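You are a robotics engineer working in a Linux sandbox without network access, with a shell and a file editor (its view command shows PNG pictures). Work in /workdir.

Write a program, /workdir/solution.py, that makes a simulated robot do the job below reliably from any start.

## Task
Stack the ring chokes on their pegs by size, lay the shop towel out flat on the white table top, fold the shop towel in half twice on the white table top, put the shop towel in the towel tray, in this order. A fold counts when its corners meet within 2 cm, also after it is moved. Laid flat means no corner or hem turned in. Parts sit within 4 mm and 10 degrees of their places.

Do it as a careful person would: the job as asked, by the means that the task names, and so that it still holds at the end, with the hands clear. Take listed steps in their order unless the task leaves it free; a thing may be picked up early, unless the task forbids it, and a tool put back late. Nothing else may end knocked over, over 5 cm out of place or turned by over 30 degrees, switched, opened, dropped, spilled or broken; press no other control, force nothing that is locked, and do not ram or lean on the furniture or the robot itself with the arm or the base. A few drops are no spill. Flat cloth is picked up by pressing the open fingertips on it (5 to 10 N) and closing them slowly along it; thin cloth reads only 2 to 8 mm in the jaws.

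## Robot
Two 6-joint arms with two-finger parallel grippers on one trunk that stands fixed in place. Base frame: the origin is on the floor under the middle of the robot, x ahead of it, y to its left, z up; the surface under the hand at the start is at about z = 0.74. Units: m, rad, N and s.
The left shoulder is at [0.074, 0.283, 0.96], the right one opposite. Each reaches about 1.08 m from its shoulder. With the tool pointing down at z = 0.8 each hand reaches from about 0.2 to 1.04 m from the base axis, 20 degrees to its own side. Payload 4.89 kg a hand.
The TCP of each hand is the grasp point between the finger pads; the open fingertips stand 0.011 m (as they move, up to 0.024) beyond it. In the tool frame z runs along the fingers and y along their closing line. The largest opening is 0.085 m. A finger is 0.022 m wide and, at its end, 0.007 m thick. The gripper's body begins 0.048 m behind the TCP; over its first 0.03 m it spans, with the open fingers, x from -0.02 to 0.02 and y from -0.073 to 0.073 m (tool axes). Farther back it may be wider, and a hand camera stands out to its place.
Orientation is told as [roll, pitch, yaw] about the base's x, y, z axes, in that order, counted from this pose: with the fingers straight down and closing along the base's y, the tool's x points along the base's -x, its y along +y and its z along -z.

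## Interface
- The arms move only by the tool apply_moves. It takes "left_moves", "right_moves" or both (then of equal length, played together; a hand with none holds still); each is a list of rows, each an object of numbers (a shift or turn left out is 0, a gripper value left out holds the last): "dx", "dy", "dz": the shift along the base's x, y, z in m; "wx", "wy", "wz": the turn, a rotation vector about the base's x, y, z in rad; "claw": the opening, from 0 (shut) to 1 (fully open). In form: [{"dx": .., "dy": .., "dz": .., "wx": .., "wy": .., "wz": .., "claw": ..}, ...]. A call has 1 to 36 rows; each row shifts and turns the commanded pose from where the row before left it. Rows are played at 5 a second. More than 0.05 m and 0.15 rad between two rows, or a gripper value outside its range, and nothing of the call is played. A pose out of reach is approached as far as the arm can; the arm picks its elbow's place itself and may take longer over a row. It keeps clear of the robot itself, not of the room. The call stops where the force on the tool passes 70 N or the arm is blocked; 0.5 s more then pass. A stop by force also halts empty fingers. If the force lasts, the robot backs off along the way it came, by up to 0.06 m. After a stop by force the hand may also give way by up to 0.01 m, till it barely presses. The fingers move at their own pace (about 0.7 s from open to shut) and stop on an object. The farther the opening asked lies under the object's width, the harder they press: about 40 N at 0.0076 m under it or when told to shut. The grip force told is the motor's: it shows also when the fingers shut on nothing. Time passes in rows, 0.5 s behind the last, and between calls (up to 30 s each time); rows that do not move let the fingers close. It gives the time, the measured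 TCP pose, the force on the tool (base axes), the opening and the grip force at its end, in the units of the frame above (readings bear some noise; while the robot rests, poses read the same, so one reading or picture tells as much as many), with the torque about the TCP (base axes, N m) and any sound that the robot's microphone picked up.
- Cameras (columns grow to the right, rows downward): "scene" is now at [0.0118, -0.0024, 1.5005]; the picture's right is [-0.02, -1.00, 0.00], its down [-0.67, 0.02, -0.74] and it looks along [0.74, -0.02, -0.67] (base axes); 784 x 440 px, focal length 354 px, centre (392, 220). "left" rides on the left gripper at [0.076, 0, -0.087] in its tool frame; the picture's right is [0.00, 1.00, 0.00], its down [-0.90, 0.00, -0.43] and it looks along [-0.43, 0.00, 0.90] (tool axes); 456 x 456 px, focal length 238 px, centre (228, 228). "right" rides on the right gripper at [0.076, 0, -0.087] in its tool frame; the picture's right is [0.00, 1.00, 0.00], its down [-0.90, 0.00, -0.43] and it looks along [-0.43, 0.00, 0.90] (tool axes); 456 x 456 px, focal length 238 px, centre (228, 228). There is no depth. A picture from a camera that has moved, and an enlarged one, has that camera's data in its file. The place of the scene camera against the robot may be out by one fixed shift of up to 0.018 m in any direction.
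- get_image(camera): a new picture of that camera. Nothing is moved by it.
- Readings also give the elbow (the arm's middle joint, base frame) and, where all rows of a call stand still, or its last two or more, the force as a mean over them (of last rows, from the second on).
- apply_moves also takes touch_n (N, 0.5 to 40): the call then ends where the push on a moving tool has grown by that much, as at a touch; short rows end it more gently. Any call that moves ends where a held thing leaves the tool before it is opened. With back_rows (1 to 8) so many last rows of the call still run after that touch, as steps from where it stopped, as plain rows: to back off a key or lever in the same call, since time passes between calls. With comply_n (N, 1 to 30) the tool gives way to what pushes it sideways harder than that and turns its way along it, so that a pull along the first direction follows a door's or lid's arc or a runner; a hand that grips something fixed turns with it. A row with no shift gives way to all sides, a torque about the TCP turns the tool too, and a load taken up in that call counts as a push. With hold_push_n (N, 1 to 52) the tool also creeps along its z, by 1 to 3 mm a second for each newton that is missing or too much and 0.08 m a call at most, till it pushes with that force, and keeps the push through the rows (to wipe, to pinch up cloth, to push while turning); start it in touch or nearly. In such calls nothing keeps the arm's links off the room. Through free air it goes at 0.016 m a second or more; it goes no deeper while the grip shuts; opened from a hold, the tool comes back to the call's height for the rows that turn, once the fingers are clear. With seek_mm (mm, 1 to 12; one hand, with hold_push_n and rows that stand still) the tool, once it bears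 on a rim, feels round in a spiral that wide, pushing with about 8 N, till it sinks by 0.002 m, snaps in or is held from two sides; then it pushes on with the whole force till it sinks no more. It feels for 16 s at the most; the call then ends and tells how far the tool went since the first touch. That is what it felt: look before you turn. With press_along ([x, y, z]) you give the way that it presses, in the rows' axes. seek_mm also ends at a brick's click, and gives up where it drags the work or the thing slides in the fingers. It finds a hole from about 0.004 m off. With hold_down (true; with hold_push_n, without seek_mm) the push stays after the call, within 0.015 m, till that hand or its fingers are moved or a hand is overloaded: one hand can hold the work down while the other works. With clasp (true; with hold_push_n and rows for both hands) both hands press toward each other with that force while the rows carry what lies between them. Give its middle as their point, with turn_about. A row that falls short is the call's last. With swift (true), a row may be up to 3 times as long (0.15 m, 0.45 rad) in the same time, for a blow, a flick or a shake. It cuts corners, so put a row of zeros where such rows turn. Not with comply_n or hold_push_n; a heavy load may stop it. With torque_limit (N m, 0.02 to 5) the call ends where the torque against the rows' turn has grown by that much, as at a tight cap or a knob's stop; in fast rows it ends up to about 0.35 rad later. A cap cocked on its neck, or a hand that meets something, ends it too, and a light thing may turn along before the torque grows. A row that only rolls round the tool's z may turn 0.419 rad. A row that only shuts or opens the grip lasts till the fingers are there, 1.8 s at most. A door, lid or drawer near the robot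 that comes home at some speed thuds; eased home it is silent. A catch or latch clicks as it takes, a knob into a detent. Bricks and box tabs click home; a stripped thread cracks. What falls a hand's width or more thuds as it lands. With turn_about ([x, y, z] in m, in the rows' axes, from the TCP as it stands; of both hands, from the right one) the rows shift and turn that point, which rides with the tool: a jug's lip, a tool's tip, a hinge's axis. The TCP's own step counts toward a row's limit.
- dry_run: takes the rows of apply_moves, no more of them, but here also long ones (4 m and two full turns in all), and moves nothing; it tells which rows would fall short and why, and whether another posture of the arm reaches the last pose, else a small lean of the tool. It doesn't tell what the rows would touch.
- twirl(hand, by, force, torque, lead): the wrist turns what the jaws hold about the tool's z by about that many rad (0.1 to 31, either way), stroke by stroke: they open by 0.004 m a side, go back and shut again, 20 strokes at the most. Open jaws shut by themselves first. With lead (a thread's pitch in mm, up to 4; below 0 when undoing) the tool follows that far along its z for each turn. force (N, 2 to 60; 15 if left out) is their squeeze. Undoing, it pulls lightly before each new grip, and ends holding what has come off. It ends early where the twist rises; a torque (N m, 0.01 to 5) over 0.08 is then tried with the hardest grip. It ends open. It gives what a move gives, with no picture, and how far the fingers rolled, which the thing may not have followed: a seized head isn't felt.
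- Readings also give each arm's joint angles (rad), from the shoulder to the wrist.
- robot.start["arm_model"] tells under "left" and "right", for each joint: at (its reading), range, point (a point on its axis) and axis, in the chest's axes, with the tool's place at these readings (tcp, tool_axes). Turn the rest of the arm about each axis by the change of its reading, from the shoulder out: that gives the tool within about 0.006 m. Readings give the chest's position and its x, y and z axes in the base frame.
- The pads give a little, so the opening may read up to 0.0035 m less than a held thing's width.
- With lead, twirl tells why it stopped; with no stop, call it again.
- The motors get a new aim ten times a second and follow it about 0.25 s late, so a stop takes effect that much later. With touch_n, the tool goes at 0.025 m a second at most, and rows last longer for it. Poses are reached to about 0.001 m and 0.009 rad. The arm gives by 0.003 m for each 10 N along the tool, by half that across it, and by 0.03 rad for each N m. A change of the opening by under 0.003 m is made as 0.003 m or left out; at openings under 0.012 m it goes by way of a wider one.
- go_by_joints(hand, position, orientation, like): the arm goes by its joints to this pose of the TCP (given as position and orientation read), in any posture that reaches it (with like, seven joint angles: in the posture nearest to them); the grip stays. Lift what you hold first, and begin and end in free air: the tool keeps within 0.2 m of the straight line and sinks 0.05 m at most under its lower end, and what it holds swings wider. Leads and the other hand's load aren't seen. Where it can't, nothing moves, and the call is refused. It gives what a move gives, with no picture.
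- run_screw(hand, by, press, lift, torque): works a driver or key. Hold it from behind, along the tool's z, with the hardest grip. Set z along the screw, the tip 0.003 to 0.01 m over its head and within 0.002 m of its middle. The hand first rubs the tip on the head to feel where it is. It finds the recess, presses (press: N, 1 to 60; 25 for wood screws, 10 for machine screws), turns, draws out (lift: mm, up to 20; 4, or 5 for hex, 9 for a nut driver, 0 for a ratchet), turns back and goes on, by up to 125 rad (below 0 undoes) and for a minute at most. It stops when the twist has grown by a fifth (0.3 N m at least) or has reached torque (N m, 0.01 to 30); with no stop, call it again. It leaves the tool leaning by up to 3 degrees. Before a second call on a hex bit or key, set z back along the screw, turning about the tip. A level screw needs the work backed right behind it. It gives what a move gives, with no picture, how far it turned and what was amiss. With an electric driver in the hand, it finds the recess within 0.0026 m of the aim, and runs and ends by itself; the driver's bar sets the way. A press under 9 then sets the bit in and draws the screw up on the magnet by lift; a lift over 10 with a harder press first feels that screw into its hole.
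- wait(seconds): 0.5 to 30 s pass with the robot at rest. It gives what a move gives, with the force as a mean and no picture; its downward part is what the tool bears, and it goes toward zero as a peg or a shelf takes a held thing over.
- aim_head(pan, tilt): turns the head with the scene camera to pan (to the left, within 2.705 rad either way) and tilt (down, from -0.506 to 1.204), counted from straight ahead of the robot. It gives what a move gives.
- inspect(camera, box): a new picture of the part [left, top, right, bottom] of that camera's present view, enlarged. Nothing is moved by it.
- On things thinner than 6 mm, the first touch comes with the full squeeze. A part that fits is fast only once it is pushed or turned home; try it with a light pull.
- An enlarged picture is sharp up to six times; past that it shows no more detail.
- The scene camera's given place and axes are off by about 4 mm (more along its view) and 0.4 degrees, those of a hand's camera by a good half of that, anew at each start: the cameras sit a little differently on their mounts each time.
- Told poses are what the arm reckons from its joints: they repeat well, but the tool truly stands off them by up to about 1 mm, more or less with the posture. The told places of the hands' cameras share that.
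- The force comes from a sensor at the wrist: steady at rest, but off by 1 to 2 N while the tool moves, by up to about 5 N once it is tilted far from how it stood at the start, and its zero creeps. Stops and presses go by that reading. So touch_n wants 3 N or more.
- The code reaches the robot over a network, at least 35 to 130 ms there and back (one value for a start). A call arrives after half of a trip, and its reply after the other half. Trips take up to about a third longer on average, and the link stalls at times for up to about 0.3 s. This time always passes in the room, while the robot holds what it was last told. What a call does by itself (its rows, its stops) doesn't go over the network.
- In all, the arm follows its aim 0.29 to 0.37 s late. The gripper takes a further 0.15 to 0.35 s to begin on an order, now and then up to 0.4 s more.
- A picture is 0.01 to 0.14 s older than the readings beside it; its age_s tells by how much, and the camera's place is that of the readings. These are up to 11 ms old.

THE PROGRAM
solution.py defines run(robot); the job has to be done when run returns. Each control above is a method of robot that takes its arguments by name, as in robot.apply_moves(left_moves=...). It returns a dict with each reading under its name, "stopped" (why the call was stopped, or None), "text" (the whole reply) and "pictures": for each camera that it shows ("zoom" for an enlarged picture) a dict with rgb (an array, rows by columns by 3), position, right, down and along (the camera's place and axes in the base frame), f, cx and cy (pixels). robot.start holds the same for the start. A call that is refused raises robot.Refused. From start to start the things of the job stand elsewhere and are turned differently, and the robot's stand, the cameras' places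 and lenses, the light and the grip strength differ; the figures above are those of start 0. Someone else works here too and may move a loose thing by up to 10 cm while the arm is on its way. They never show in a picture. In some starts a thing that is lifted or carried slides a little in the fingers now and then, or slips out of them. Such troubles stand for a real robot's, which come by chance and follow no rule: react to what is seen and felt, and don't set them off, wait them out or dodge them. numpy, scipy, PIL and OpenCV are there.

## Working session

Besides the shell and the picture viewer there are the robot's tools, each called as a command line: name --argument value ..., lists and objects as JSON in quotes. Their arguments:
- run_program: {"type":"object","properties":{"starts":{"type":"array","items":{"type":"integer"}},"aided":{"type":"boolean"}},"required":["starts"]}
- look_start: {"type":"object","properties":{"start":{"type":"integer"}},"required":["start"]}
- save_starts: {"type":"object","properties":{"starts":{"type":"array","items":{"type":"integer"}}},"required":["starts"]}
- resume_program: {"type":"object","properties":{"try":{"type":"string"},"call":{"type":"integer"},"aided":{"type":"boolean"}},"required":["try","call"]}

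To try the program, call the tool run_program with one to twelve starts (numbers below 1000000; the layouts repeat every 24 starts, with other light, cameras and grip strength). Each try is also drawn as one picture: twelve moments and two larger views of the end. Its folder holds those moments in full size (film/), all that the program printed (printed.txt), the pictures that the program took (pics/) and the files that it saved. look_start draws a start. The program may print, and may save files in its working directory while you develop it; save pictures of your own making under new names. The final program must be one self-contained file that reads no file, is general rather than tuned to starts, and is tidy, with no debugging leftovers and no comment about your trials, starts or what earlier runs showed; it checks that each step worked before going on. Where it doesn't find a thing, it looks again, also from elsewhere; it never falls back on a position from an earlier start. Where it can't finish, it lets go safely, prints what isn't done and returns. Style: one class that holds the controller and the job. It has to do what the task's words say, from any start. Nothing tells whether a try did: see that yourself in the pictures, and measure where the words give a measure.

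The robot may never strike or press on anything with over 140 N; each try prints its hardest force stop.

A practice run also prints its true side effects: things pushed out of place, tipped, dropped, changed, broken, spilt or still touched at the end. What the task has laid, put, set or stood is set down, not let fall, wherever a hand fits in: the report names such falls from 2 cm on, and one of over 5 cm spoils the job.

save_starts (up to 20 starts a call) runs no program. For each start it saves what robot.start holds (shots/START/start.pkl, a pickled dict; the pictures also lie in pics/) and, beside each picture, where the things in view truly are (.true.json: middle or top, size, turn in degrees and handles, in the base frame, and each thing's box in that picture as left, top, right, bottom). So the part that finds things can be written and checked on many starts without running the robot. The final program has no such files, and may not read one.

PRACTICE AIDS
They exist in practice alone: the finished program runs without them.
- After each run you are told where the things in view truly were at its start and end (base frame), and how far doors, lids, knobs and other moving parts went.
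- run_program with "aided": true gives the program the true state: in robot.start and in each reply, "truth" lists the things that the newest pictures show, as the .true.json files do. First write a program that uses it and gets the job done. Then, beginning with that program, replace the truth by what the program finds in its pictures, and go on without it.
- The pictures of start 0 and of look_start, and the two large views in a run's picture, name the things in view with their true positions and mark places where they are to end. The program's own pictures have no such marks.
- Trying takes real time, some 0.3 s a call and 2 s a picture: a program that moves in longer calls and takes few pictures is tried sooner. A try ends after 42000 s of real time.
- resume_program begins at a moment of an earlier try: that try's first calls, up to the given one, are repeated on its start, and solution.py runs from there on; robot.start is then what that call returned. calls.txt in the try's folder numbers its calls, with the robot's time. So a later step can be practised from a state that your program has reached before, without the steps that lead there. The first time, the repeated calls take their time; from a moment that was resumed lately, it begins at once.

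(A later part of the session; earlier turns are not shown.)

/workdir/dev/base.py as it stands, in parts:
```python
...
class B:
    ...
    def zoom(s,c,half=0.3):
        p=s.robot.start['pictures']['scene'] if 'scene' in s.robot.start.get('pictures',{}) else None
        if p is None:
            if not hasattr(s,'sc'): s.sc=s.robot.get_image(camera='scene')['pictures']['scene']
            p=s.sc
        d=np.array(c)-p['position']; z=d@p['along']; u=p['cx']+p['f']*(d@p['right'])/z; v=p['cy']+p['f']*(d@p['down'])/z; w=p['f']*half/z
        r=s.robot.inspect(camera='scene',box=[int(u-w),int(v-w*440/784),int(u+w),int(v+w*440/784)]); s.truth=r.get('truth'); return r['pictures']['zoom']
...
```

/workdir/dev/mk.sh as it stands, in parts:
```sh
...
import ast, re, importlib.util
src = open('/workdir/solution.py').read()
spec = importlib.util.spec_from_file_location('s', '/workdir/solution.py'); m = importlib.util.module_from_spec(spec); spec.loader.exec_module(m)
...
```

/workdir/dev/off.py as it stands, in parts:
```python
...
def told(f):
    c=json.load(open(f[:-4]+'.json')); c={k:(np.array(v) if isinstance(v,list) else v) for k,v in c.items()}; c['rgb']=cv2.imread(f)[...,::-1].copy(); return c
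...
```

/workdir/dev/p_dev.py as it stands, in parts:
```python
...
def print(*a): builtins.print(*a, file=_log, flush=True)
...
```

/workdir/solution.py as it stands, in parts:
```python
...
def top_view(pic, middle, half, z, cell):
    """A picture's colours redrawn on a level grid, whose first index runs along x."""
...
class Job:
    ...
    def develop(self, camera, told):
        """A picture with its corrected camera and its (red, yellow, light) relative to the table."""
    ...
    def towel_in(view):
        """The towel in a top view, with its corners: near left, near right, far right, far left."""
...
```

run_program --starts '[200,201,202,203,204,205,206,207,208,209,210,211]' --aided false

```text
start 200: the program ran to its end; ended at 691 s after 331 calls; force stops 0; side effects: none; picture: runs/031_start200/film.png
truly, at the start (base frame, m): large ring choke middle [0.728, 0.455, 0.749], turned 13.0 degrees; large ring choke middle [0.705, 0.231, 0.749], turned -48.0 degrees; large ring choke middle [0.743, 0.03, 0.749], turned -52.0 degrees; medium ring choke middle [0.622, 0.201, 0.748], turned 9.0 degrees; medium ring choke middle [0.825, 0.13, 0.748], turned -72.0 degrees; medium ring choke middle [0.832, 0.31, 0.748], turned -9.0 degrees; small ring choke middle [0.711, 0.111, 0.746], turned 103.0 degrees; small ring choke middle [0.681, 0.367, 0.746], turned -5.0 degrees; small ring choke middle [0.828, 0.239, 0.746], turned 20.0 degrees; shop towel middle [0.877, -0.164, 0.746], its own corners [[0.681, -0.103, 0.741], [0.758, -0.327, 0.741], [1.074, -0.239, 0.742], [1.007, -0.031, 0.741]], 45% lying open; white table top top [0.89, -0.13, 0.74], turned -90.0 degrees; towel tray top [0.795, -0.535, 0.744], turned -90.0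 degrees
truly, at the end (base frame, m): large ring choke middle [0.92, 0.309, 0.784], turned 13.0 degrees; large ring choke middle [0.919, 0.309, 0.802], turned -49.0 degrees; large ring choke middle [0.921, 0.309, 0.767], turned -54.0 degrees; medium ring choke middle [0.921, 0.238, 0.797], turned 10.0 degrees; medium ring choke middle [0.92, 0.239, 0.766], turned -52.0 degrees; medium ring choke middle [0.92, 0.24, 0.781], turned 61.0 degrees; small ring choke middle [0.919, 0.179, 0.777], turned 103.0 degrees; small ring choke middle [0.919, 0.179, 0.789], turned -6.0 degrees; small ring choke middle [0.92, 0.179, 0.764], turned 68.0 degrees; shop towel middle [0.796, -0.535, 0.748], its own corners [[0.704, -0.647, 0.745], [0.716, -0.645, 0.745], [0.709, -0.643, 0.751], [0.713, -0.642, 0.749]], 26% lying open; white table top top [0.89, -0.13, 0.74], turned -90.0 degrees; towel tray top [0.795, -0.534, 0.744], turned -90.0 degrees; towel tray middle [0.795, -0.534, 0.757], turned -90.0 degrees
The job is done.

start 201: the program ran to its end; ended at 705 s after 331 calls; force stops 0; side effects: none; picture: runs/031_start201/film.png
truly, at the start (base frame, m): large ring choke middle [0.674, 0.416, 0.749], turned -27.0 degrees; large ring choke middle [0.78, 0.309, 0.749], turned 155.0 degrees; large ring choke middle [0.864, 0.106, 0.749], turned -104.0 degrees; medium ring choke middle [0.7, 0.319, 0.748], turned -95.0 degrees; medium ring choke middle [0.779, 0.178, 0.748], turned -88.0 degrees; medium ring choke middle [0.944, 0.416, 0.748], turned -73.0 degrees; small ring choke middle [0.665, 0.049, 0.746], turned 4.0 degrees; small ring choke middle [0.771, 0.377, 0.746], turned -180.0 degrees; small ring choke middle [0.856, 0.253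, 0.746], turned -158.0 degrees; shop towel middle [0.821, -0.153, 0.746], its own corners [[0.628, -0.082, 0.741], [0.694, -0.309, 0.741], [1.013, -0.237, 0.741], [0.958, -0.026, 0.741]], 46% lying open; white table top top [0.89, -0.13, 0.74], turned -90.0 degrees; towel tray top [0.795, -0.535, 0.744], turned -90.0 degrees
truly, at the end (base frame, m): large ring choke middle [0.92, 0.309, 0.802], turned -26.0 degrees; large ring choke middle [0.919, 0.309, 0.784], turned 155.0 degrees; large ring choke middle [0.92, 0.309, 0.767], turned -104.0 degrees; medium ring choke middle [0.921, 0.239, 0.797], turned -90.0 degrees; medium ring choke middle [0.92, 0.239, 0.781], turned -96.0 degrees; medium ring choke middle [0.919, 0.24, 0.766], turned -62.0 degrees; small ring choke middle [0.919, 0.179, 0.789], turned 5.0 degrees; small ring choke middle [0.921, 0.179, 0.764], turned -179.0 degrees; small ring choke middle [0.919, 0.179, 0.777], turned 112.0 degrees; shop towel middle [0.792, -0.536, 0.748], its own corners [[0.702, -0.652, 0.746], [0.711, -0.647, 0.745], [0.708, -0.646, 0.751], [0.71, -0.643, 0.749]], 26% lying open; white table top top [0.89, -0.13, 0.74], turned -90.0 degrees; towel tray top [0.793, -0.535, 0.744], turned -90.0 degrees; towel tray middle [0.793, -0.535, 0.757], turned -90.0 degrees
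The job is done.

start 202: the program ran to its end; ended at 659 s after 320 calls; force stops 0; side effects: none; picture: runs/031_start202/film.png
truly, at the start (base frame, m): large ring choke middle [0.66, 0.399, 0.749], turned -126.0 degrees; large ring choke middle [0.749, 0.258, 0.749], turned -91.0 degrees; large ring choke middle [0.738, 0.074, 0.749], turned 100.0 degrees; medium ring choke middle [0.764, 0.344, 0.748], turned -13.0 degrees; medium ring choke middle [0.779, 0.183, 0.748], turned -97.0 degrees; medium ring choke middle [0.845, 0.331, 0.748], turned 155.0 degrees; small ring choke middle [0.632, 0.116, 0.746], turned -96.0 degrees; small ring choke middle [0.772, 0.425, 0.746], turned 54.0 degrees; small ring choke middle [0.704, 0.184, 0.746], turned -69.0 degrees; shop towel middle [0.874, -0.149, 0.746], its own corners [[0.696, -0.048, 0.741], [0.717, -0.272, 0.741], [1.051, -0.263, 0.741], [1.031, -0.048, 0.741]], 45% lying open; white table top top [0.89, -0.13, 0.74], turned -90.0 degrees; towel tray top [0.795, -0.535, 0.744], turned -90.0 degrees
truly, at the end (base frame, m): large ring choke middle [0.92, 0.308, 0.802], turned -128.0 degrees; large ring choke middle [0.92, 0.309, 0.767], turned -92.0 degrees; large ring choke middle [0.919, 0.308, 0.784], turned 98.0 degrees; medium ring choke middle [0.921, 0.239, 0.797], turned -18.0 degrees; medium ring choke middle [0.92, 0.238, 0.781], turned -97.0 degrees; medium ring choke middle [0.92, 0.24, 0.766], turned -117.0 degrees; small ring choke middle [0.92, 0.179, 0.789], turned -97.0 degrees; small ring choke middle [0.92, 0.179, 0.764], turned 52.0 degrees; small ring choke middle [0.92, 0.179, 0.777], turned -70.0 degrees; shop towel middle [0.797, -0.535, 0.748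], its own corners [[0.709, -0.651, 0.745], [0.719, -0.65, 0.745], [0.714, -0.645, 0.75], [0.717, -0.644, 0.748]], 26% lying open; white table top top [0.89, -0.13, 0.74], turned -90.0 degrees; towel tray top [0.797, -0.533, 0.744], turned -90.0 degrees; towel tray middle [0.797, -0.533, 0.757], turned -90.0 degrees
The job is done.

start 203: the program ran to its end; ended at 710 s after 330 calls; force stops 0; side effects: none; picture: runs/031_start203/film.png
truly, at the start (base frame, m): large ring choke middle [0.645, 0.315, 0.749], turned 82.0 degrees; large ring choke middle [0.726, 0.244, 0.749], turned -90.0 degrees; large ring choke middle [0.881, 0.039, 0.749], turned -122.0 degrees; medium ring choke middle [0.639, 0.233, 0.748], turned -55.0 degrees; medium ring choke middle [0.814, 0.126, 0.748], turned -91.0 degrees; medium ring choke middle [0.967, 0.39, 0.748], turned -122.0 degrees; small ring choke middle [0.74, 0.101, 0.746], turned 152.0 degrees; small ring choke middle [0.783, 0.318, 0.746], turned -99.0 degrees; small ring choke middle [0.788, 0.252, 0.746], turned -77.0 degrees; shop towel middle [0.862, -0.175, 0.746], its own corners [[0.673, -0.093, 0.741], [0.726, -0.323, 0.741], [1.05, -0.268, 0.741], [1.005, -0.057, 0.741]], 45% lying open; white table top top [0.89, -0.13, 0.74], turned -90.0 degrees; towel tray top [0.795, -0.535, 0.744], turned -90.0 degrees; towel tray middle [0.795, -0.535, 0.757], turned -90.0 degrees
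truly, at the end (base frame, m): large ring choke middle [0.92, 0.309, 0.802], turned 83.0 degrees; large ring choke middle [0.92, 0.309, 0.784], turned -90.0 degrees; large ring choke middle [0.92, 0.309, 0.767], turned -122.0 degrees; medium ring choke middle [0.919, 0.239, 0.797], turned -55.0 degrees; medium ring choke middle [0.919, 0.238, 0.781], turned -90.0 degrees; medium ring choke middle [0.919, 0.239, 0.766], turned -123.0 degrees; small ring choke middle [0.919, 0.179, 0.789], turned 153.0 degrees; small ring choke middle [0.92, 0.179, 0.764], turned -98.0 degrees; small ring choke middle [0.919, 0.179, 0.777], turned -19.0 degrees; shop towel middle [0.797, -0.539, 0.749], its own corners [[0.708, -0.652, 0.746], [0.717, -0.649, 0.745], [0.711, -0.651, 0.749], [0.715, -0.643, 0.748]], 27% lying open; white table top top [0.89, -0.13, 0.74], turned -90.0 degrees; towel tray top [0.798, -0.537, 0.744], turned -90.0 degrees; towel tray middle [0.798, -0.537, 0.757], turned -90.0 degrees
The job is done.

start 204: the program ran to its end; ended at 742 s after 366 calls; force stops 0; side effects: none; picture: runs/031_start204/film.png
truly, at the start (base frame, m): large ring choke middle [0.652, 0.371, 0.749], turned -78.0 degrees; large ring choke middle [0.735, 0.246, 0.749], turned -69.0 degrees; large ring choke middle [0.784, 0.124, 0.749], turned 151.0 degrees; medium ring choke middle [0.642, 0.234, 0.748], turned -81.0 degrees; medium ring choke middle [0.753, 0.04, 0.748], turned -172.0 degrees; medium ring choke middle [0.816, 0.343, 0.748], turned -74.0 degrees; small ring choke middle [0.653, 0.167, 0.746], turned 36.0 degrees; small ring choke middle [0.737, 0.381, 0.746], turned -95.0 degrees; small ring choke middle [0.82, 0.229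, 0.746], turned -113.0 degrees; shop towel middle [0.825, -0.192, 0.746], its own corners [[0.622, -0.159, 0.741], [0.731, -0.37, 0.741], [1.031, -0.237, 0.741], [0.935, -0.04, 0.741]], 46% lying open; white table top top [0.89, -0.13, 0.74], turned -90.0 degrees; towel tray top [0.795, -0.535, 0.744], turned -90.0 degrees; towel tray middle [0.795, -0.535, 0.757], turned -90.0 degrees
truly, at the end (base frame, m): large ring choke middle [0.92, 0.309, 0.802], turned -79.0 degrees; large ring choke middle [0.921, 0.309, 0.784], turned -70.0 degrees; large ring choke middle [0.919, 0.309, 0.767], turned 159.0 degrees; medium ring choke middle [0.921, 0.239, 0.797], turned -83.0 degrees; medium ring choke middle [0.919, 0.239, 0.781], turned -172.0 degrees; medium ring choke middle [0.919, 0.239, 0.766], turned -75.0 degrees; small ring choke middle [0.92, 0.179, 0.789], turned 36.0 degrees; small ring choke middle [0.92, 0.179, 0.777], turned -90.0 degrees; small ring choke middle [0.919, 0.179, 0.764], turned -114.0 degrees; shop towel middle [0.792, -0.542, 0.748], its own corners [[0.707, -0.424, 0.747], [0.712, -0.429, 0.745], [0.716, -0.424, 0.748], [0.711, -0.44, 0.748]], 27% lying open; white table top top [0.89, -0.13, 0.74], turned -90.0 degrees; towel tray top [0.794, -0.539, 0.744], turned -90.0 degrees; towel tray middle [0.794, -0.539, 0.757], turned -90.0 degrees
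The job is done.

start 205: the program ran to its end; ended at 716 s after 339 calls; force stops 0; side effects: none; picture: runs/031_start205/film.png
truly, at the start (base frame, m): large ring choke middle [0.696, 0.44, 0.749], turned -43.0 degrees; large ring choke middle [0.732, 0.289, 0.749], turned 160.0 degrees; large ring choke middle [0.773, 0.081, 0.749], turned -112.0 degrees; medium ring choke middle [0.646, 0.333, 0.748], turned 157.0 degrees; medium ring choke middle [0.76, 0.206, 0.748], turned -176.0 degrees; medium ring choke middle [0.818, 0.321, 0.748], turned -87.0 degrees; small ring choke middle [0.644, 0.045, 0.746], turned -60.0 degrees; small ring choke middle [0.854, 0.404, 0.746], turned 29.0 degrees; small ring choke middle [0.842, 0.258, 0.746], turned -79.0 degrees; shop towel middle [0.838, -0.106, 0.746], its own corners [[0.643, -0.043, 0.741], [0.716, -0.266, 0.741], [1.034, -0.183, 0.741], [0.97, 0.025, 0.741]], 46% lying open; white table top top [0.89, -0.13, 0.74], turned -90.0 degrees; towel tray top [0.795, -0.535, 0.744], turned -90.0 degrees; towel tray middle [0.795, -0.535, 0.757], turned -90.0 degrees
truly, at the end (base frame, m): large ring choke middle [0.92, 0.309, 0.802], turned -43.0 degrees; large ring choke middle [0.92, 0.309, 0.784], turned 161.0 degrees; large ring choke middle [0.92, 0.309, 0.767], turned -112.0 degrees; medium ring choke middle [0.92, 0.24, 0.797], turned 157.0 degrees; medium ring choke middle [0.92, 0.239, 0.781], turned -176.0 degrees; medium ring choke middle [0.92, 0.239, 0.766], turned -87.0 degrees; small ring choke middle [0.92, 0.178, 0.789], turned -54.0 degrees; small ring choke middle [0.92, 0.179, 0.764], turned 18.0 degrees; small ring choke middle [0.919, 0.179, 0.777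], turned 1.0 degrees; shop towel middle [0.795, -0.543, 0.748], its own corners [[0.702, -0.656, 0.745], [0.713, -0.654, 0.745], [0.707, -0.649, 0.75], [0.71, -0.649, 0.749]], 27% lying open; white table top top [0.89, -0.13, 0.74], turned -90.0 degrees; towel tray top [0.795, -0.539, 0.744], turned -90.0 degrees; towel tray middle [0.795, -0.539, 0.757], turned -90.0 degrees
The job is done.

start 206: the program ran to its end; ended at 698 s after 337 calls; force stops 0; side effects: none; picture: runs/031_start206/film.png
truly, at the start (base frame, m): large ring choke middle [0.666, 0.373, 0.749], turned -99.0 degrees; large ring choke middle [0.71, 0.279, 0.749], turned -67.0 degrees; large ring choke middle [0.788, 0.141, 0.749], turned -58.0 degrees; medium ring choke middle [0.62, 0.29, 0.748], turned -2.0 degrees; medium ring choke middle [0.683, 0.197, 0.748], turned -163.0 degrees; medium ring choke middle [0.856, 0.444, 0.748], turned 131.0 degrees; small ring choke middle [0.707, 0.059, 0.746], turned -147.0 degrees; small ring choke middle [0.76, 0.406, 0.746], turned 157.0 degrees; small ring choke middle [0.821, 0.271, 0.746], turned -73.0 degrees; shop towel middle [0.842, -0.153, 0.746], its own corners [[0.636, -0.152, 0.741], [0.774, -0.342, 0.741], [1.052, -0.168, 0.741], [0.927, 0.012, 0.741]], 46% lying open; white table top top [0.89, -0.13, 0.74], turned -90.0 degrees; towel tray top [0.795, -0.535, 0.744], turned -90.0 degrees
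truly, at the end (base frame, m): large ring choke middle [0.92, 0.309, 0.802], turned -98.0 degrees; large ring choke middle [0.92, 0.309, 0.784], turned -66.0 degrees; large ring choke middle [0.921, 0.309, 0.767], turned -55.0 degrees; medium ring choke middle [0.919, 0.239, 0.797], turned -2.0 degrees; medium ring choke middle [0.92, 0.239, 0.781], turned -162.0 degrees; medium ring choke middle [0.919, 0.239, 0.766], turned 125.0 degrees; small ring choke middle [0.921, 0.179, 0.789], turned -148.0 degrees; small ring choke middle [0.92, 0.179, 0.777], turned 164.0 degrees; small ring choke middle [0.919, 0.179, 0.764], turned -54.0 degrees; shop towel middle [0.791, -0.539, 0.748], its own corners [[0.703, -0.654, 0.745], [0.712, -0.652, 0.745], [0.709, -0.65, 0.752], [0.712, -0.647, 0.75]], 27% lying open; white table top top [0.89, -0.13, 0.74], turned -90.0 degrees; towel tray top [0.796, -0.535, 0.744], turned -90.0 degrees; towel tray middle [0.796, -0.535, 0.757], turned -90.0 degrees
The job is done.

start 207: the program ran to its end; ended at 686 s after 335 calls; force stops 0; side effects: none; picture: runs/031_start207/film.png
truly, at the start (base frame, m): large ring choke middle [0.63, 0.386, 0.749], turned 142.0 degrees; large ring choke middle [0.733, 0.307, 0.749], turned -81.0 degrees; large ring choke middle [0.849, 0.12, 0.749], turned 40.0 degrees; medium ring choke middle [0.659, 0.205, 0.748], turned -84.0 degrees; medium ring choke middle [0.739, 0.163, 0.748], turned -3.0 degrees; medium ring choke middle [0.821, 0.431, 0.748], turned 166.0 degrees; small ring choke middle [0.752, 0.222, 0.746], turned -163.0 degrees; small ring choke middle [0.812, 0.333, 0.746], turned 66.0 degrees; small ring choke middle [0.83, 0.228, 0.746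], turned -131.0 degrees; shop towel middle [0.82, -0.121, 0.746], its own corners [[0.638, -0.027, 0.741], [0.675, -0.26, 0.741], [1.002, -0.222, 0.741], [0.972, -0.012, 0.741]], 45% lying open; white table top top [0.89, -0.08, 0.74], turned -90.0 degrees; towel tray top [0.795, -0.485, 0.744], turned -90.0 degrees
truly, at the end (base frame, m): large ring choke middle [0.921, 0.359, 0.802], turned 141.0 degrees; large ring choke middle [0.921, 0.359, 0.784], turned -82.0 degrees; large ring choke middle [0.921, 0.359, 0.767], turned 70.0 degrees; medium ring choke middle [0.921, 0.289, 0.797], turned -87.0 degrees; medium ring choke middle [0.92, 0.289, 0.781], turned -4.0 degrees; medium ring choke middle [0.921, 0.289, 0.766], turned 164.0 degrees; small ring choke middle [0.921, 0.229, 0.789], turned -163.0 degrees; small ring choke middle [0.921, 0.229, 0.777], turned 54.0 degrees; small ring choke middle [0.921, 0.229, 0.764], turned -72.0 degrees; shop towel middle [0.796, -0.485, 0.748], its own corners [[0.702, -0.597, 0.746], [0.712, -0.593, 0.745], [0.707, -0.591, 0.751], [0.709, -0.588, 0.749]], 27% lying open; white table top top [0.89, -0.08, 0.74], turned -90.0 degrees; towel tray top [0.795, -0.483, 0.744], turned -89.0 degrees; towel tray middle [0.795, -0.483, 0.757], turned -89.0 degrees
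The job is done.

start 208: the program ran to its end; ended at 677 s after 339 calls; force stops 0; side effects: none; picture: runs/031_start208/film.png
truly, at the start (base frame, m): large ring choke middle [0.657, 0.394, 0.749], turned -148.0 degrees; large ring choke middle [0.743, 0.261, 0.749], turned 16.0 degrees; large ring choke middle [0.814, 0.03, 0.749], turned -120.0 degrees; medium ring choke middle [0.642, 0.278, 0.748], turned -96.0 degrees; medium ring choke middle [0.729, 0.13, 0.748], turned -109.0 degrees; medium ring choke middle [0.832, 0.35, 0.748], turned -53.0 degrees; small ring choke middle [0.692, 0.041, 0.746], turned 82.0 degrees; small ring choke middle [0.738, 0.367, 0.746], turned 13.0 degrees; small ring choke middle [0.806, 0.173, 0.746], turned -33.0 degrees; shop towel middle [0.844, -0.107, 0.746], its own corners [[0.65, -0.038, 0.741], [0.718, -0.265, 0.741], [1.038, -0.185, 0.741], [0.98, 0.021, 0.741]], 45% lying open; white table top top [0.89, -0.13, 0.74], turned -90.0 degrees; towel tray top [0.795, -0.535, 0.744], turned -90.0 degrees; towel tray middle [0.795, -0.535, 0.757], turned -90.0 degrees
truly, at the end (base frame, m): large ring choke middle [0.92, 0.309, 0.802], turned -149.0 degrees; large ring choke middle [0.92, 0.309, 0.784], turned 17.0 degrees; large ring choke middle [0.92, 0.308, 0.767], turned -121.0 degrees; medium ring choke middle [0.92, 0.239, 0.797], turned -95.0 degrees; medium ring choke middle [0.921, 0.239, 0.781], turned -109.0 degrees; medium ring choke middle [0.921, 0.24, 0.766], turned -84.0 degrees; small ring choke middle [0.919, 0.179, 0.789], turned 83.0 degrees; small ring choke middle [0.919, 0.179, 0.777], turned 19.0 degrees; small ring choke middle [0.919, 0.179, 0.764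], turned -33.0 degrees; shop towel middle [0.797, -0.54, 0.748], its own corners [[0.704, -0.653, 0.746], [0.716, -0.65, 0.745], [0.708, -0.646, 0.751], [0.712, -0.644, 0.749]], 27% lying open; white table top top [0.89, -0.13, 0.74], turned -90.0 degrees; towel tray top [0.795, -0.538, 0.744], turned -90.0 degrees; towel tray middle [0.795, -0.538, 0.757], turned -90.0 degrees
The job is done.

start 209: the program ran to its end; ended at 660 s after 332 calls; force stops 0; side effects: none; picture: runs/031_start209/film.png
truly, at the start (base frame, m): large ring choke middle [0.667, 0.414, 0.749], turned -118.0 degrees; large ring choke middle [0.743, 0.325, 0.749], turned 116.0 degrees; large ring choke middle [0.918, 0.111, 0.749], turned 22.0 degrees; medium ring choke middle [0.641, 0.277, 0.748], turned -89.0 degrees; medium ring choke middle [0.79, 0.149, 0.748], turned -34.0 degrees; medium ring choke middle [0.822, 0.387, 0.748], turned 89.0 degrees; small ring choke middle [0.681, 0.114, 0.746], turned 159.0 degrees; small ring choke middle [0.822, 0.468, 0.746], turned -58.0 degrees; small ring choke middle [0.747, 0.233, 0.746], turned -76.0 degrees; shop towel middle [0.841, -0.034, 0.746], its own corners [[0.659, 0.06, 0.741], [0.696, -0.173, 0.741], [1.022, -0.143, 0.741], [0.993, 0.075, 0.741]], 46% lying open; white table top top [0.89, -0.08, 0.74], turned -90.0 degrees; towel tray top [0.795, -0.485, 0.744], turned -90.0 degrees
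truly, at the end (base frame, m): large ring choke middle [0.92, 0.36, 0.802], turned -118.0 degrees; large ring choke middle [0.92, 0.359, 0.784], turned 117.0 degrees; large ring choke middle [0.921, 0.359, 0.767], turned 18.0 degrees; medium ring choke middle [0.919, 0.289, 0.797], turned -90.0 degrees; medium ring choke middle [0.92, 0.29, 0.781], turned -34.0 degrees; medium ring choke middle [0.92, 0.289, 0.766], turned 150.0 degrees; small ring choke middle [0.919, 0.229, 0.789], turned 162.0 degrees; small ring choke middle [0.92, 0.229, 0.764], turned -56.0 degrees; small ring choke middle [0.919, 0.229, 0.777], turned -77.0 degrees; shop towel middle [0.795, -0.489, 0.748], its own corners [[0.708, -0.604, 0.745], [0.716, -0.602, 0.745], [0.711, -0.6, 0.751], [0.714, -0.596, 0.749]], 26% lying open; white table top top [0.89, -0.08, 0.74], turned -90.0 degrees; towel tray top [0.796, -0.487, 0.744], turned -90.0 degrees; towel tray middle [0.796, -0.487, 0.757], turned -90.0 degrees
The job is done.

start 210: the program ran to its end; ended at 728 s after 345 calls; force stops 0; side effects: none; picture: runs/031_start210/film.png
truly, at the start (base frame, m): large ring choke middle [0.746, 0.45, 0.749], turned -136.0 degrees; large ring choke middle [0.657, 0.201, 0.749], turned 10.0 degrees; large ring choke middle [0.842, 0.153, 0.749], turned 131.0 degrees; medium ring choke middle [0.642, 0.297, 0.748], turned -137.0 degrees; medium ring choke middle [0.824, 0.065, 0.748], turned 116.0 degrees; medium ring choke middle [0.733, 0.228, 0.748], turned -178.0 degrees; small ring choke middle [0.651, 0.132, 0.746], turned -169.0 degrees; small ring choke middle [0.721, 0.297, 0.746], turned -65.0 degrees; small ring choke middle [0.83, 0.306,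 0.746], turned -179.0 degrees; shop towel middle [0.862, -0.11, 0.746], its own corners [[0.669, -0.04, 0.741], [0.735, -0.266, 0.741], [1.055, -0.192, 0.741], [0.998, 0.017, 0.741]], 46% lying open; white table top top [0.89, -0.13, 0.74], turned -90.0 degrees; towel tray top [0.795, -0.535, 0.744], turned -90.0 degrees
truly, at the end (base frame, m): large ring choke middle [0.921, 0.308, 0.784], turned -135.0 degrees; large ring choke middle [0.921, 0.309, 0.802], turned 11.0 degrees; large ring choke middle [0.921, 0.309, 0.767], turned 131.0 degrees; medium ring choke middle [0.92, 0.24, 0.797], turned -135.0 degrees; medium ring choke middle [0.92, 0.238, 0.766], turned 125.0 degrees; medium ring choke middle [0.92, 0.24, 0.781], turned -178.0 degrees; small ring choke middle [0.919, 0.178, 0.789], turned -167.0 degrees; small ring choke middle [0.92, 0.179, 0.777], turned -65.0 degrees; small ring choke middle [0.92, 0.178, 0.764], turned -119.0 degrees; shop towel middle [0.798, -0.536, 0.748], its own corners [[0.705, -0.648, 0.746], [0.715, -0.645, 0.745], [0.71, -0.642, 0.75], [0.714, -0.642, 0.748]], 26% lying open; white table top top [0.89, -0.13, 0.74], turned -90.0 degrees; towel tray top [0.795, -0.535, 0.744], turned -90.0 degrees; towel tray middle [0.795, -0.535, 0.757], turned -90.0 degrees
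The job is done.

start 211: the program ran to its end; ended at 678 s after 334 calls; force stops 0; side effects: none; picture: runs/031_start211/film.png
truly, at the start (base frame, m): large ring choke middle [0.643, 0.408, 0.749], turned 143.0 degrees; large ring choke middle [0.727, 0.248, 0.749], turned -80.0 degrees; large ring choke middle [0.916, 0.09, 0.749], turned 24.0 degrees; medium ring choke middle [0.652, 0.248, 0.748], turned -95.0 degrees; medium ring choke middle [0.781, 0.105, 0.748], turned -111.0 degrees; medium ring choke middle [0.815, 0.391, 0.748], turned 139.0 degrees; small ring choke middle [0.665, 0.023, 0.746], turned -103.0 degrees; small ring choke middle [0.703, 0.33, 0.746], turned 133.0 degrees; small ring choke middle [0.807, 0.227, 0.746], turned 139.0 degrees; shop towel middle [0.826, -0.113, 0.746], its own corners [[0.626, -0.067, 0.741], [0.718, -0.283, 0.741], [1.028, -0.172, 0.741], [0.947, 0.03, 0.741]], 45% lying open; white table top top [0.89, -0.13, 0.74], turned -90.0 degrees; towel tray top [0.795, -0.535, 0.744], turned -90.0 degrees; towel tray middle [0.795, -0.535, 0.757], turned -90.0 degrees
truly, at the end (base frame, m): large ring choke middle [0.92, 0.308, 0.802], turned 142.0 degrees; large ring choke middle [0.92, 0.31, 0.784], turned -40.0 degrees; large ring choke middle [0.92, 0.308, 0.767], turned 25.0 degrees; medium ring choke middle [0.921, 0.239, 0.797], turned -94.0 degrees; medium ring choke middle [0.921, 0.24, 0.781], turned -111.0 degrees; medium ring choke middle [0.921, 0.239, 0.766], turned 138.0 degrees; small ring choke middle [0.92, 0.179, 0.789], turned -103.0 degrees; small ring choke middle [0.92, 0.179, 0.777], turned 126.0 degrees; small ring choke middle [0.919, 0.179, 0.764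], turned 137.0 degrees; shop towel middle [0.802, -0.54, 0.748], its own corners [[0.709, -0.654, 0.745], [0.719, -0.65, 0.745], [0.714, -0.646, 0.751], [0.717, -0.647, 0.749]], 27% lying open; white table top top [0.89, -0.13, 0.74], turned -90.0 degrees; towel tray top [0.797, -0.536, 0.744], turned -90.0 degrees; towel tray middle [0.797, -0.536, 0.757], turned -90.0 degrees
The job is done.
```

```bash
cd /workdir; cp solution.py dev/final_r31.py; ls runs/031_start204 runs/031_start204/film; ls runs/031_start204/pics | wc -l; python3 - <<'EOF'
import numpy as np
C={200:[[0.704, -0.647, 0.745], [0.716, -0.645, 0.745], [0.709, -0.643, 0.751], [0.713, -0.642, 0.749]],
201:[[0.702, -0.652, 0.746], [0.711, -0.647, 0.745], [0.708, -0.646, 0.751], [0.71, -0.643, 0.749]],
202:[[0.709, -0.651, 0.745], [0.719, -0.65, 0.745], [0.714, -0.645, 0.75], [0.717, -0.644, 0.748]],
203:[[0.708, -0.652, 0.746], [0.717, -0.649, 0.745], [0.711, -0.651, 0.749], [0.715, -0.643, 0.748]],
204:[[0.707, -0.424, 0.747], [0.712, -0.429, 0.745], [0.716, -0.424, 0.748], [0.711, -0.44, 0.748]],
205:[[0.702, -0.656, 0.745], [0.713, -0.654, 0.745], [0.707, -0.649, 0.75], [0.71, -0.649, 0.749]],
206:[[0.703, -0.654, 0.745], [0.712, -0.652, 0.745], [0.709, -0.65, 0.752], [0.712, -0.647, 0.75]],
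207:[[0.702, -0.597, 0.746], [0.712, -0.593, 0.745], [0.707, -0.591, 0.751], [0.709, -0.588, 0.749]],
208:[[0.704, -0.653, 0.746], [0.716, -0.65, 0.745], [0.708, -0.646, 0.751], [0.712, -0.644, 0.749]],
209:[[0.708, -0.604, 0.745], [0.716, -0.602, 0.745], [0.711, -0.6, 0.751], [0.714, -0.596, 0.749]],
210:[[0.705, -0.648, 0.746], [0.715, -0.645, 0.745], [0.71, -0.642, 0.75], [0.714, -0.642, 0.748]],
211:[[0.709, -0.654, 0.745], [0.719, -0.65, 0.745], [0.714, -0.646, 0.751], [0.717, -0.647, 0.749]]}
for k,c in C.items():
    c=np.array(c); print(k, round(np.linalg.norm(c[:,None]-c[None],axis=-1).max()*1000,1))
EOF
head -5 runs/031_start204/calls.txt; grep -il "left the tool\|thud" runs/031_start*/calls.txt
```

```text
runs/031_start204:
calls.txt
film
film.png
pics
printed.txt
solution.py

runs/031_start204/film:
00_0s.png
01_26s.png
02_58s.png
03_92s.png
04_124s.png
05_173s.png
06_224s.png
07_281s.png
08_355s.png
09_492s.png
10_622s.png
11_742s.png
158
200 12.2
201 12.4
202 11.0
203 11.6
204 16.8
205 11.4
206 12.4
207 11.8
208 12.4
209 10.8
210 11.0
211 11.4
1 2.7 s apply_moves
2 3.8 s aim_head
3 4.8 s wait
4 4.9 s get_image
5 5.0 s inspect
```

View /workdir/runs/031_start204/film.png

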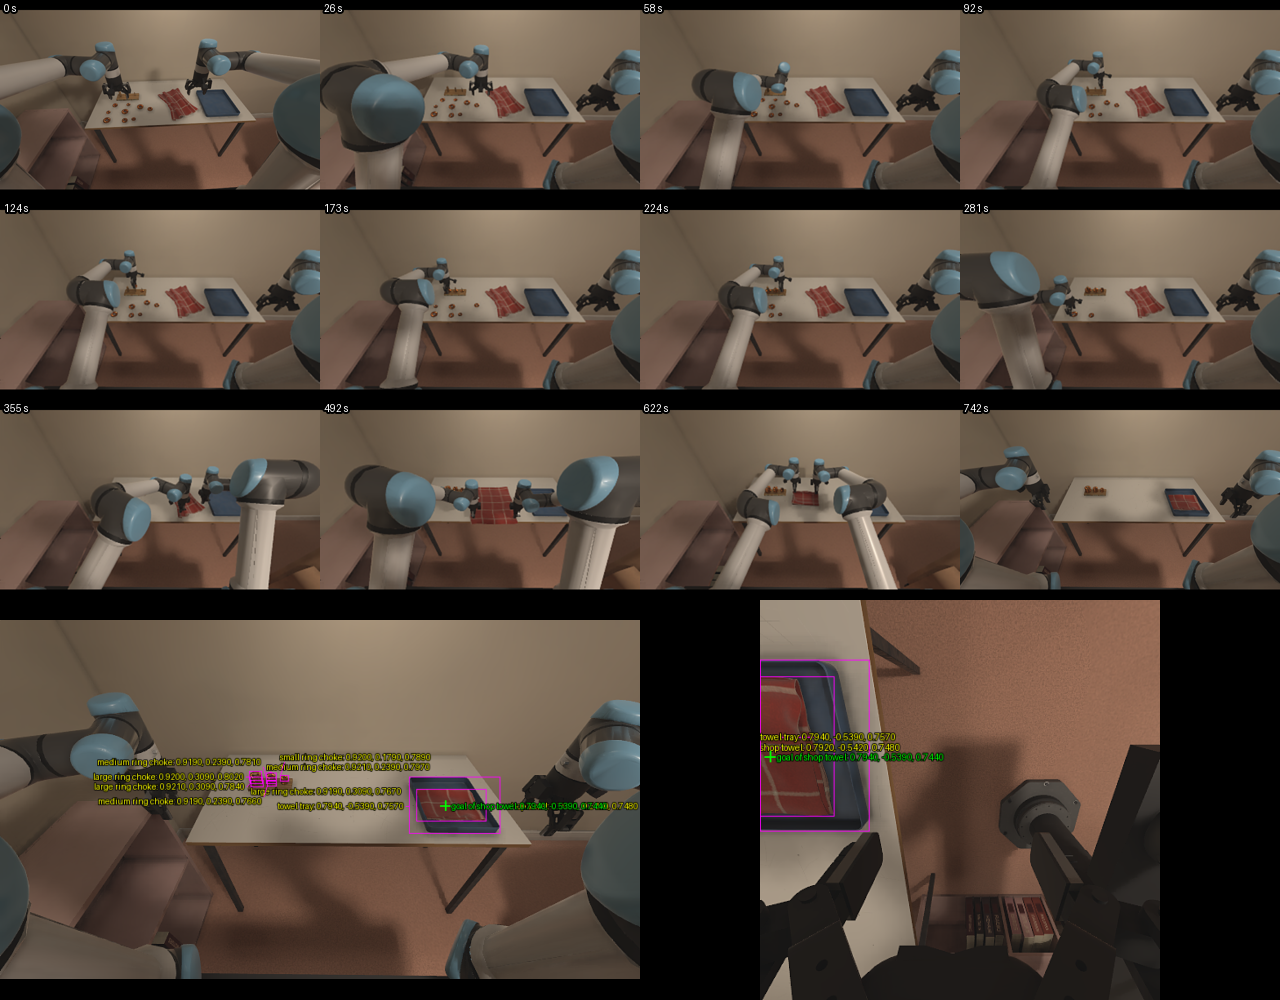

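```bash
cd /workdir; ls runs/031_start204/pics | tail -70 | grep png | tr '\n' ' '; echo; cat runs/031_start204/pics/$(ls runs/031_start204/pics | grep json | tail -1); echo; cat dev/seq.py; sed -n 170,200p runs/031_start204/calls.txt
```

```text
257_zoom.png 258_zoom.png 266_zoom.png 267_zoom.png 268_zoom.png 284_zoom.png 292_zoom.png 293_zoom.png 301_zoom.png 317_zoom.png 318_zoom.png 319_zoom.png 326_zoom.png 336_zoom.png 337_zoom.png 345_zoom.png 346_zoom.png 347_zoom.png 348_zoom.png 355_zoom.png 365_zoom.png 366_zoom.png 367_zoom.png 368_zoom.png 377_zoom.png 381_zoom.png 382_zoom.png 389_zoom.png 402_zoom.png 403_zoom.png 404_zoom.png 405_zoom.png 406_zoom.png 407_zoom.png 412_zoom.png 
{"position": [0.0109, 0.0002, 1.4987], "right": [0.0009, -1.0, 0.0], "down": [-0.6823, -0.0006, -0.7311], "along": [0.7311, 0.0006, -0.6823], "f": 571.3, "cx": 303.8, "cy": 222.8, "age_s": 0.106}
# seq.py out run start first last H ncols : grid of zoom pictures
import sys,glob,cv2,numpy as np
out,run,s=sys.argv[1:4]; F=sorted(glob.glob(f'runs/{run}_start{s}/pics/*zoom.png'))
I=[]
for p in sys.argv[4].split(','):
    if ':' in p: a,b=p.split(':'); I+=list(range(int(a),int(b) if b else len(F)))
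    else: I.append(int(p))
H=int(sys.argv[5]); n=int(sys.argv[6]); W=int(H*1.3); T=[]
for i in I:
    if i>=len(F): continue
    im=cv2.imread(F[i]); h,w=im.shape[:2]
    if w>h*1.3: c=int((w-h*1.3)/2); im=im[:,c:w-c]
    k=H/h; im=cv2.resize(im,(min(W,int(im.shape[1]*k)),H),interpolation=cv2.INTER_AREA); im=np.clip(im*1.4,0,255).astype(np.uint8)
    im=np.pad(im,((0,0),(0,W-im.shape[1]),(0,0))); cv2.putText(im,f'{s}:{i}',(4,16),0,.5,(0,255,255),1); T.append(im)
while len(T)%n: T.append(np.zeros_like(T[0]))
cv2.imwrite(out,np.vstack([np.hstack(T[i:i+n]) for i in range(0,len(T),n)]))
170 301.6 s apply_moves
171 302.6 s apply_moves
172 303.7 s apply_moves
173 304.7 s apply_moves
174 306.8 s apply_moves
175 308.6 s apply_moves
176 310.9 s apply_moves
177 312.7 s apply_moves
178 313.8 s apply_moves
179 314.8 s apply_moves
180 315.9 s apply_moves
181 317.4 s apply_moves
182 322.9 s apply_moves
183 324.2 s apply_moves
184 325.2 s apply_moves
185 328.8 s apply_moves
186 328.8 s inspect
187 333.6 s apply_moves
188 333.6 s inspect
189 337.4 s apply_moves
190 337.5 s inspect
191 337.7 s inspect
192 343.5 s apply_moves
193 346.0 s apply_moves
194 346.8 s apply_moves
195 349.9 s apply_moves
196 349.9 s inspect
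197 350.1 s inspect
198 350.3 s inspect
199 355.4 s apply_moves
200 357.1 s apply_moves
```

```bash
cd /workdir; cat > dev/stages.py <<'EOF'
# stages.py out run starts : flat / fold1 / fold2 / tray pictures of unaided tries, redrawn from above
import sys,glob,json,re,cv2,numpy as np,importlib.util
from types import SimpleNamespace
spec=importlib.util.spec_from_file_location('s','/workdir/solution.py'); m=importlib.util.module_from_spec(spec); spec.loader.exec_module(m)
out,run=sys.argv[1:3]; rows=[]
for s in sys.argv[3].split(','):
    job=object.__new__(m.Job); job.mount={'scene':np.zeros(6)}; job.white={}; job.table_z=.74; job.table=np.array([[.6,-.7],[1.18,.45]])
    S=[]
    for f in sorted(glob.glob(f'runs/{run}_start{s}/pics/*zoom.png'))[-42:]:
        t=json.load(open(f[:-3]+'json'))
        if t['position'][2]<1.4: continue
        t={k:np.array(v) for k,v in t.items()}; t['rgb']=cv2.imread(f)[...,::-1]
        pic=job.develop('scene',t); w=job.towel_in(m.top_view(pic,(.85,-.2),(.33,.55),.742,.002))
        if w: S.append((f,pic,w,w.area/(.459*.351)))
    i1=max(i for i,x in enumerate(S) if x[3]>.9); i0=max([i for i in range(i1+1) if S[i][2].outline[:,0].min()>.585 and S[i][3]>.9] or [i1])
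    i2=next((i for i in range(i1+1,len(S)) if S[i][3]<.33),len(S)-1)
    row=[]
    for i in (i0,i1+1,i2,len(S)-1):
        f,pic,w,a=S[i]; pic.colours=pic.told['rgb'].astype(np.float32); h=.26 if i==i0 else .2 if i==i1+1 else .17
        im=np.nan_to_num(m.top_view(pic,w.middle,h,.742,h/160).colours)[::-1,::-1,::-1]; im=np.clip(im*200/np.percentile(im,90),0,255).astype(np.uint8).copy()
        cv2.putText(im,f'{s} {f[-12:-9]} {a:.2f}',(4,14),0,.45,(0,0,0),1); row.append(im)
    rows.append(np.vstack(row))
cv2.imwrite(out,np.hstack(rows))
EOF
python3 dev/stages.py dev/v.png 031 200,201,202,203,204,205 & python3 dev/stages.py dev/v2.png 031 206,207,208,209,210,211; wait
```

```text
(no output)
```

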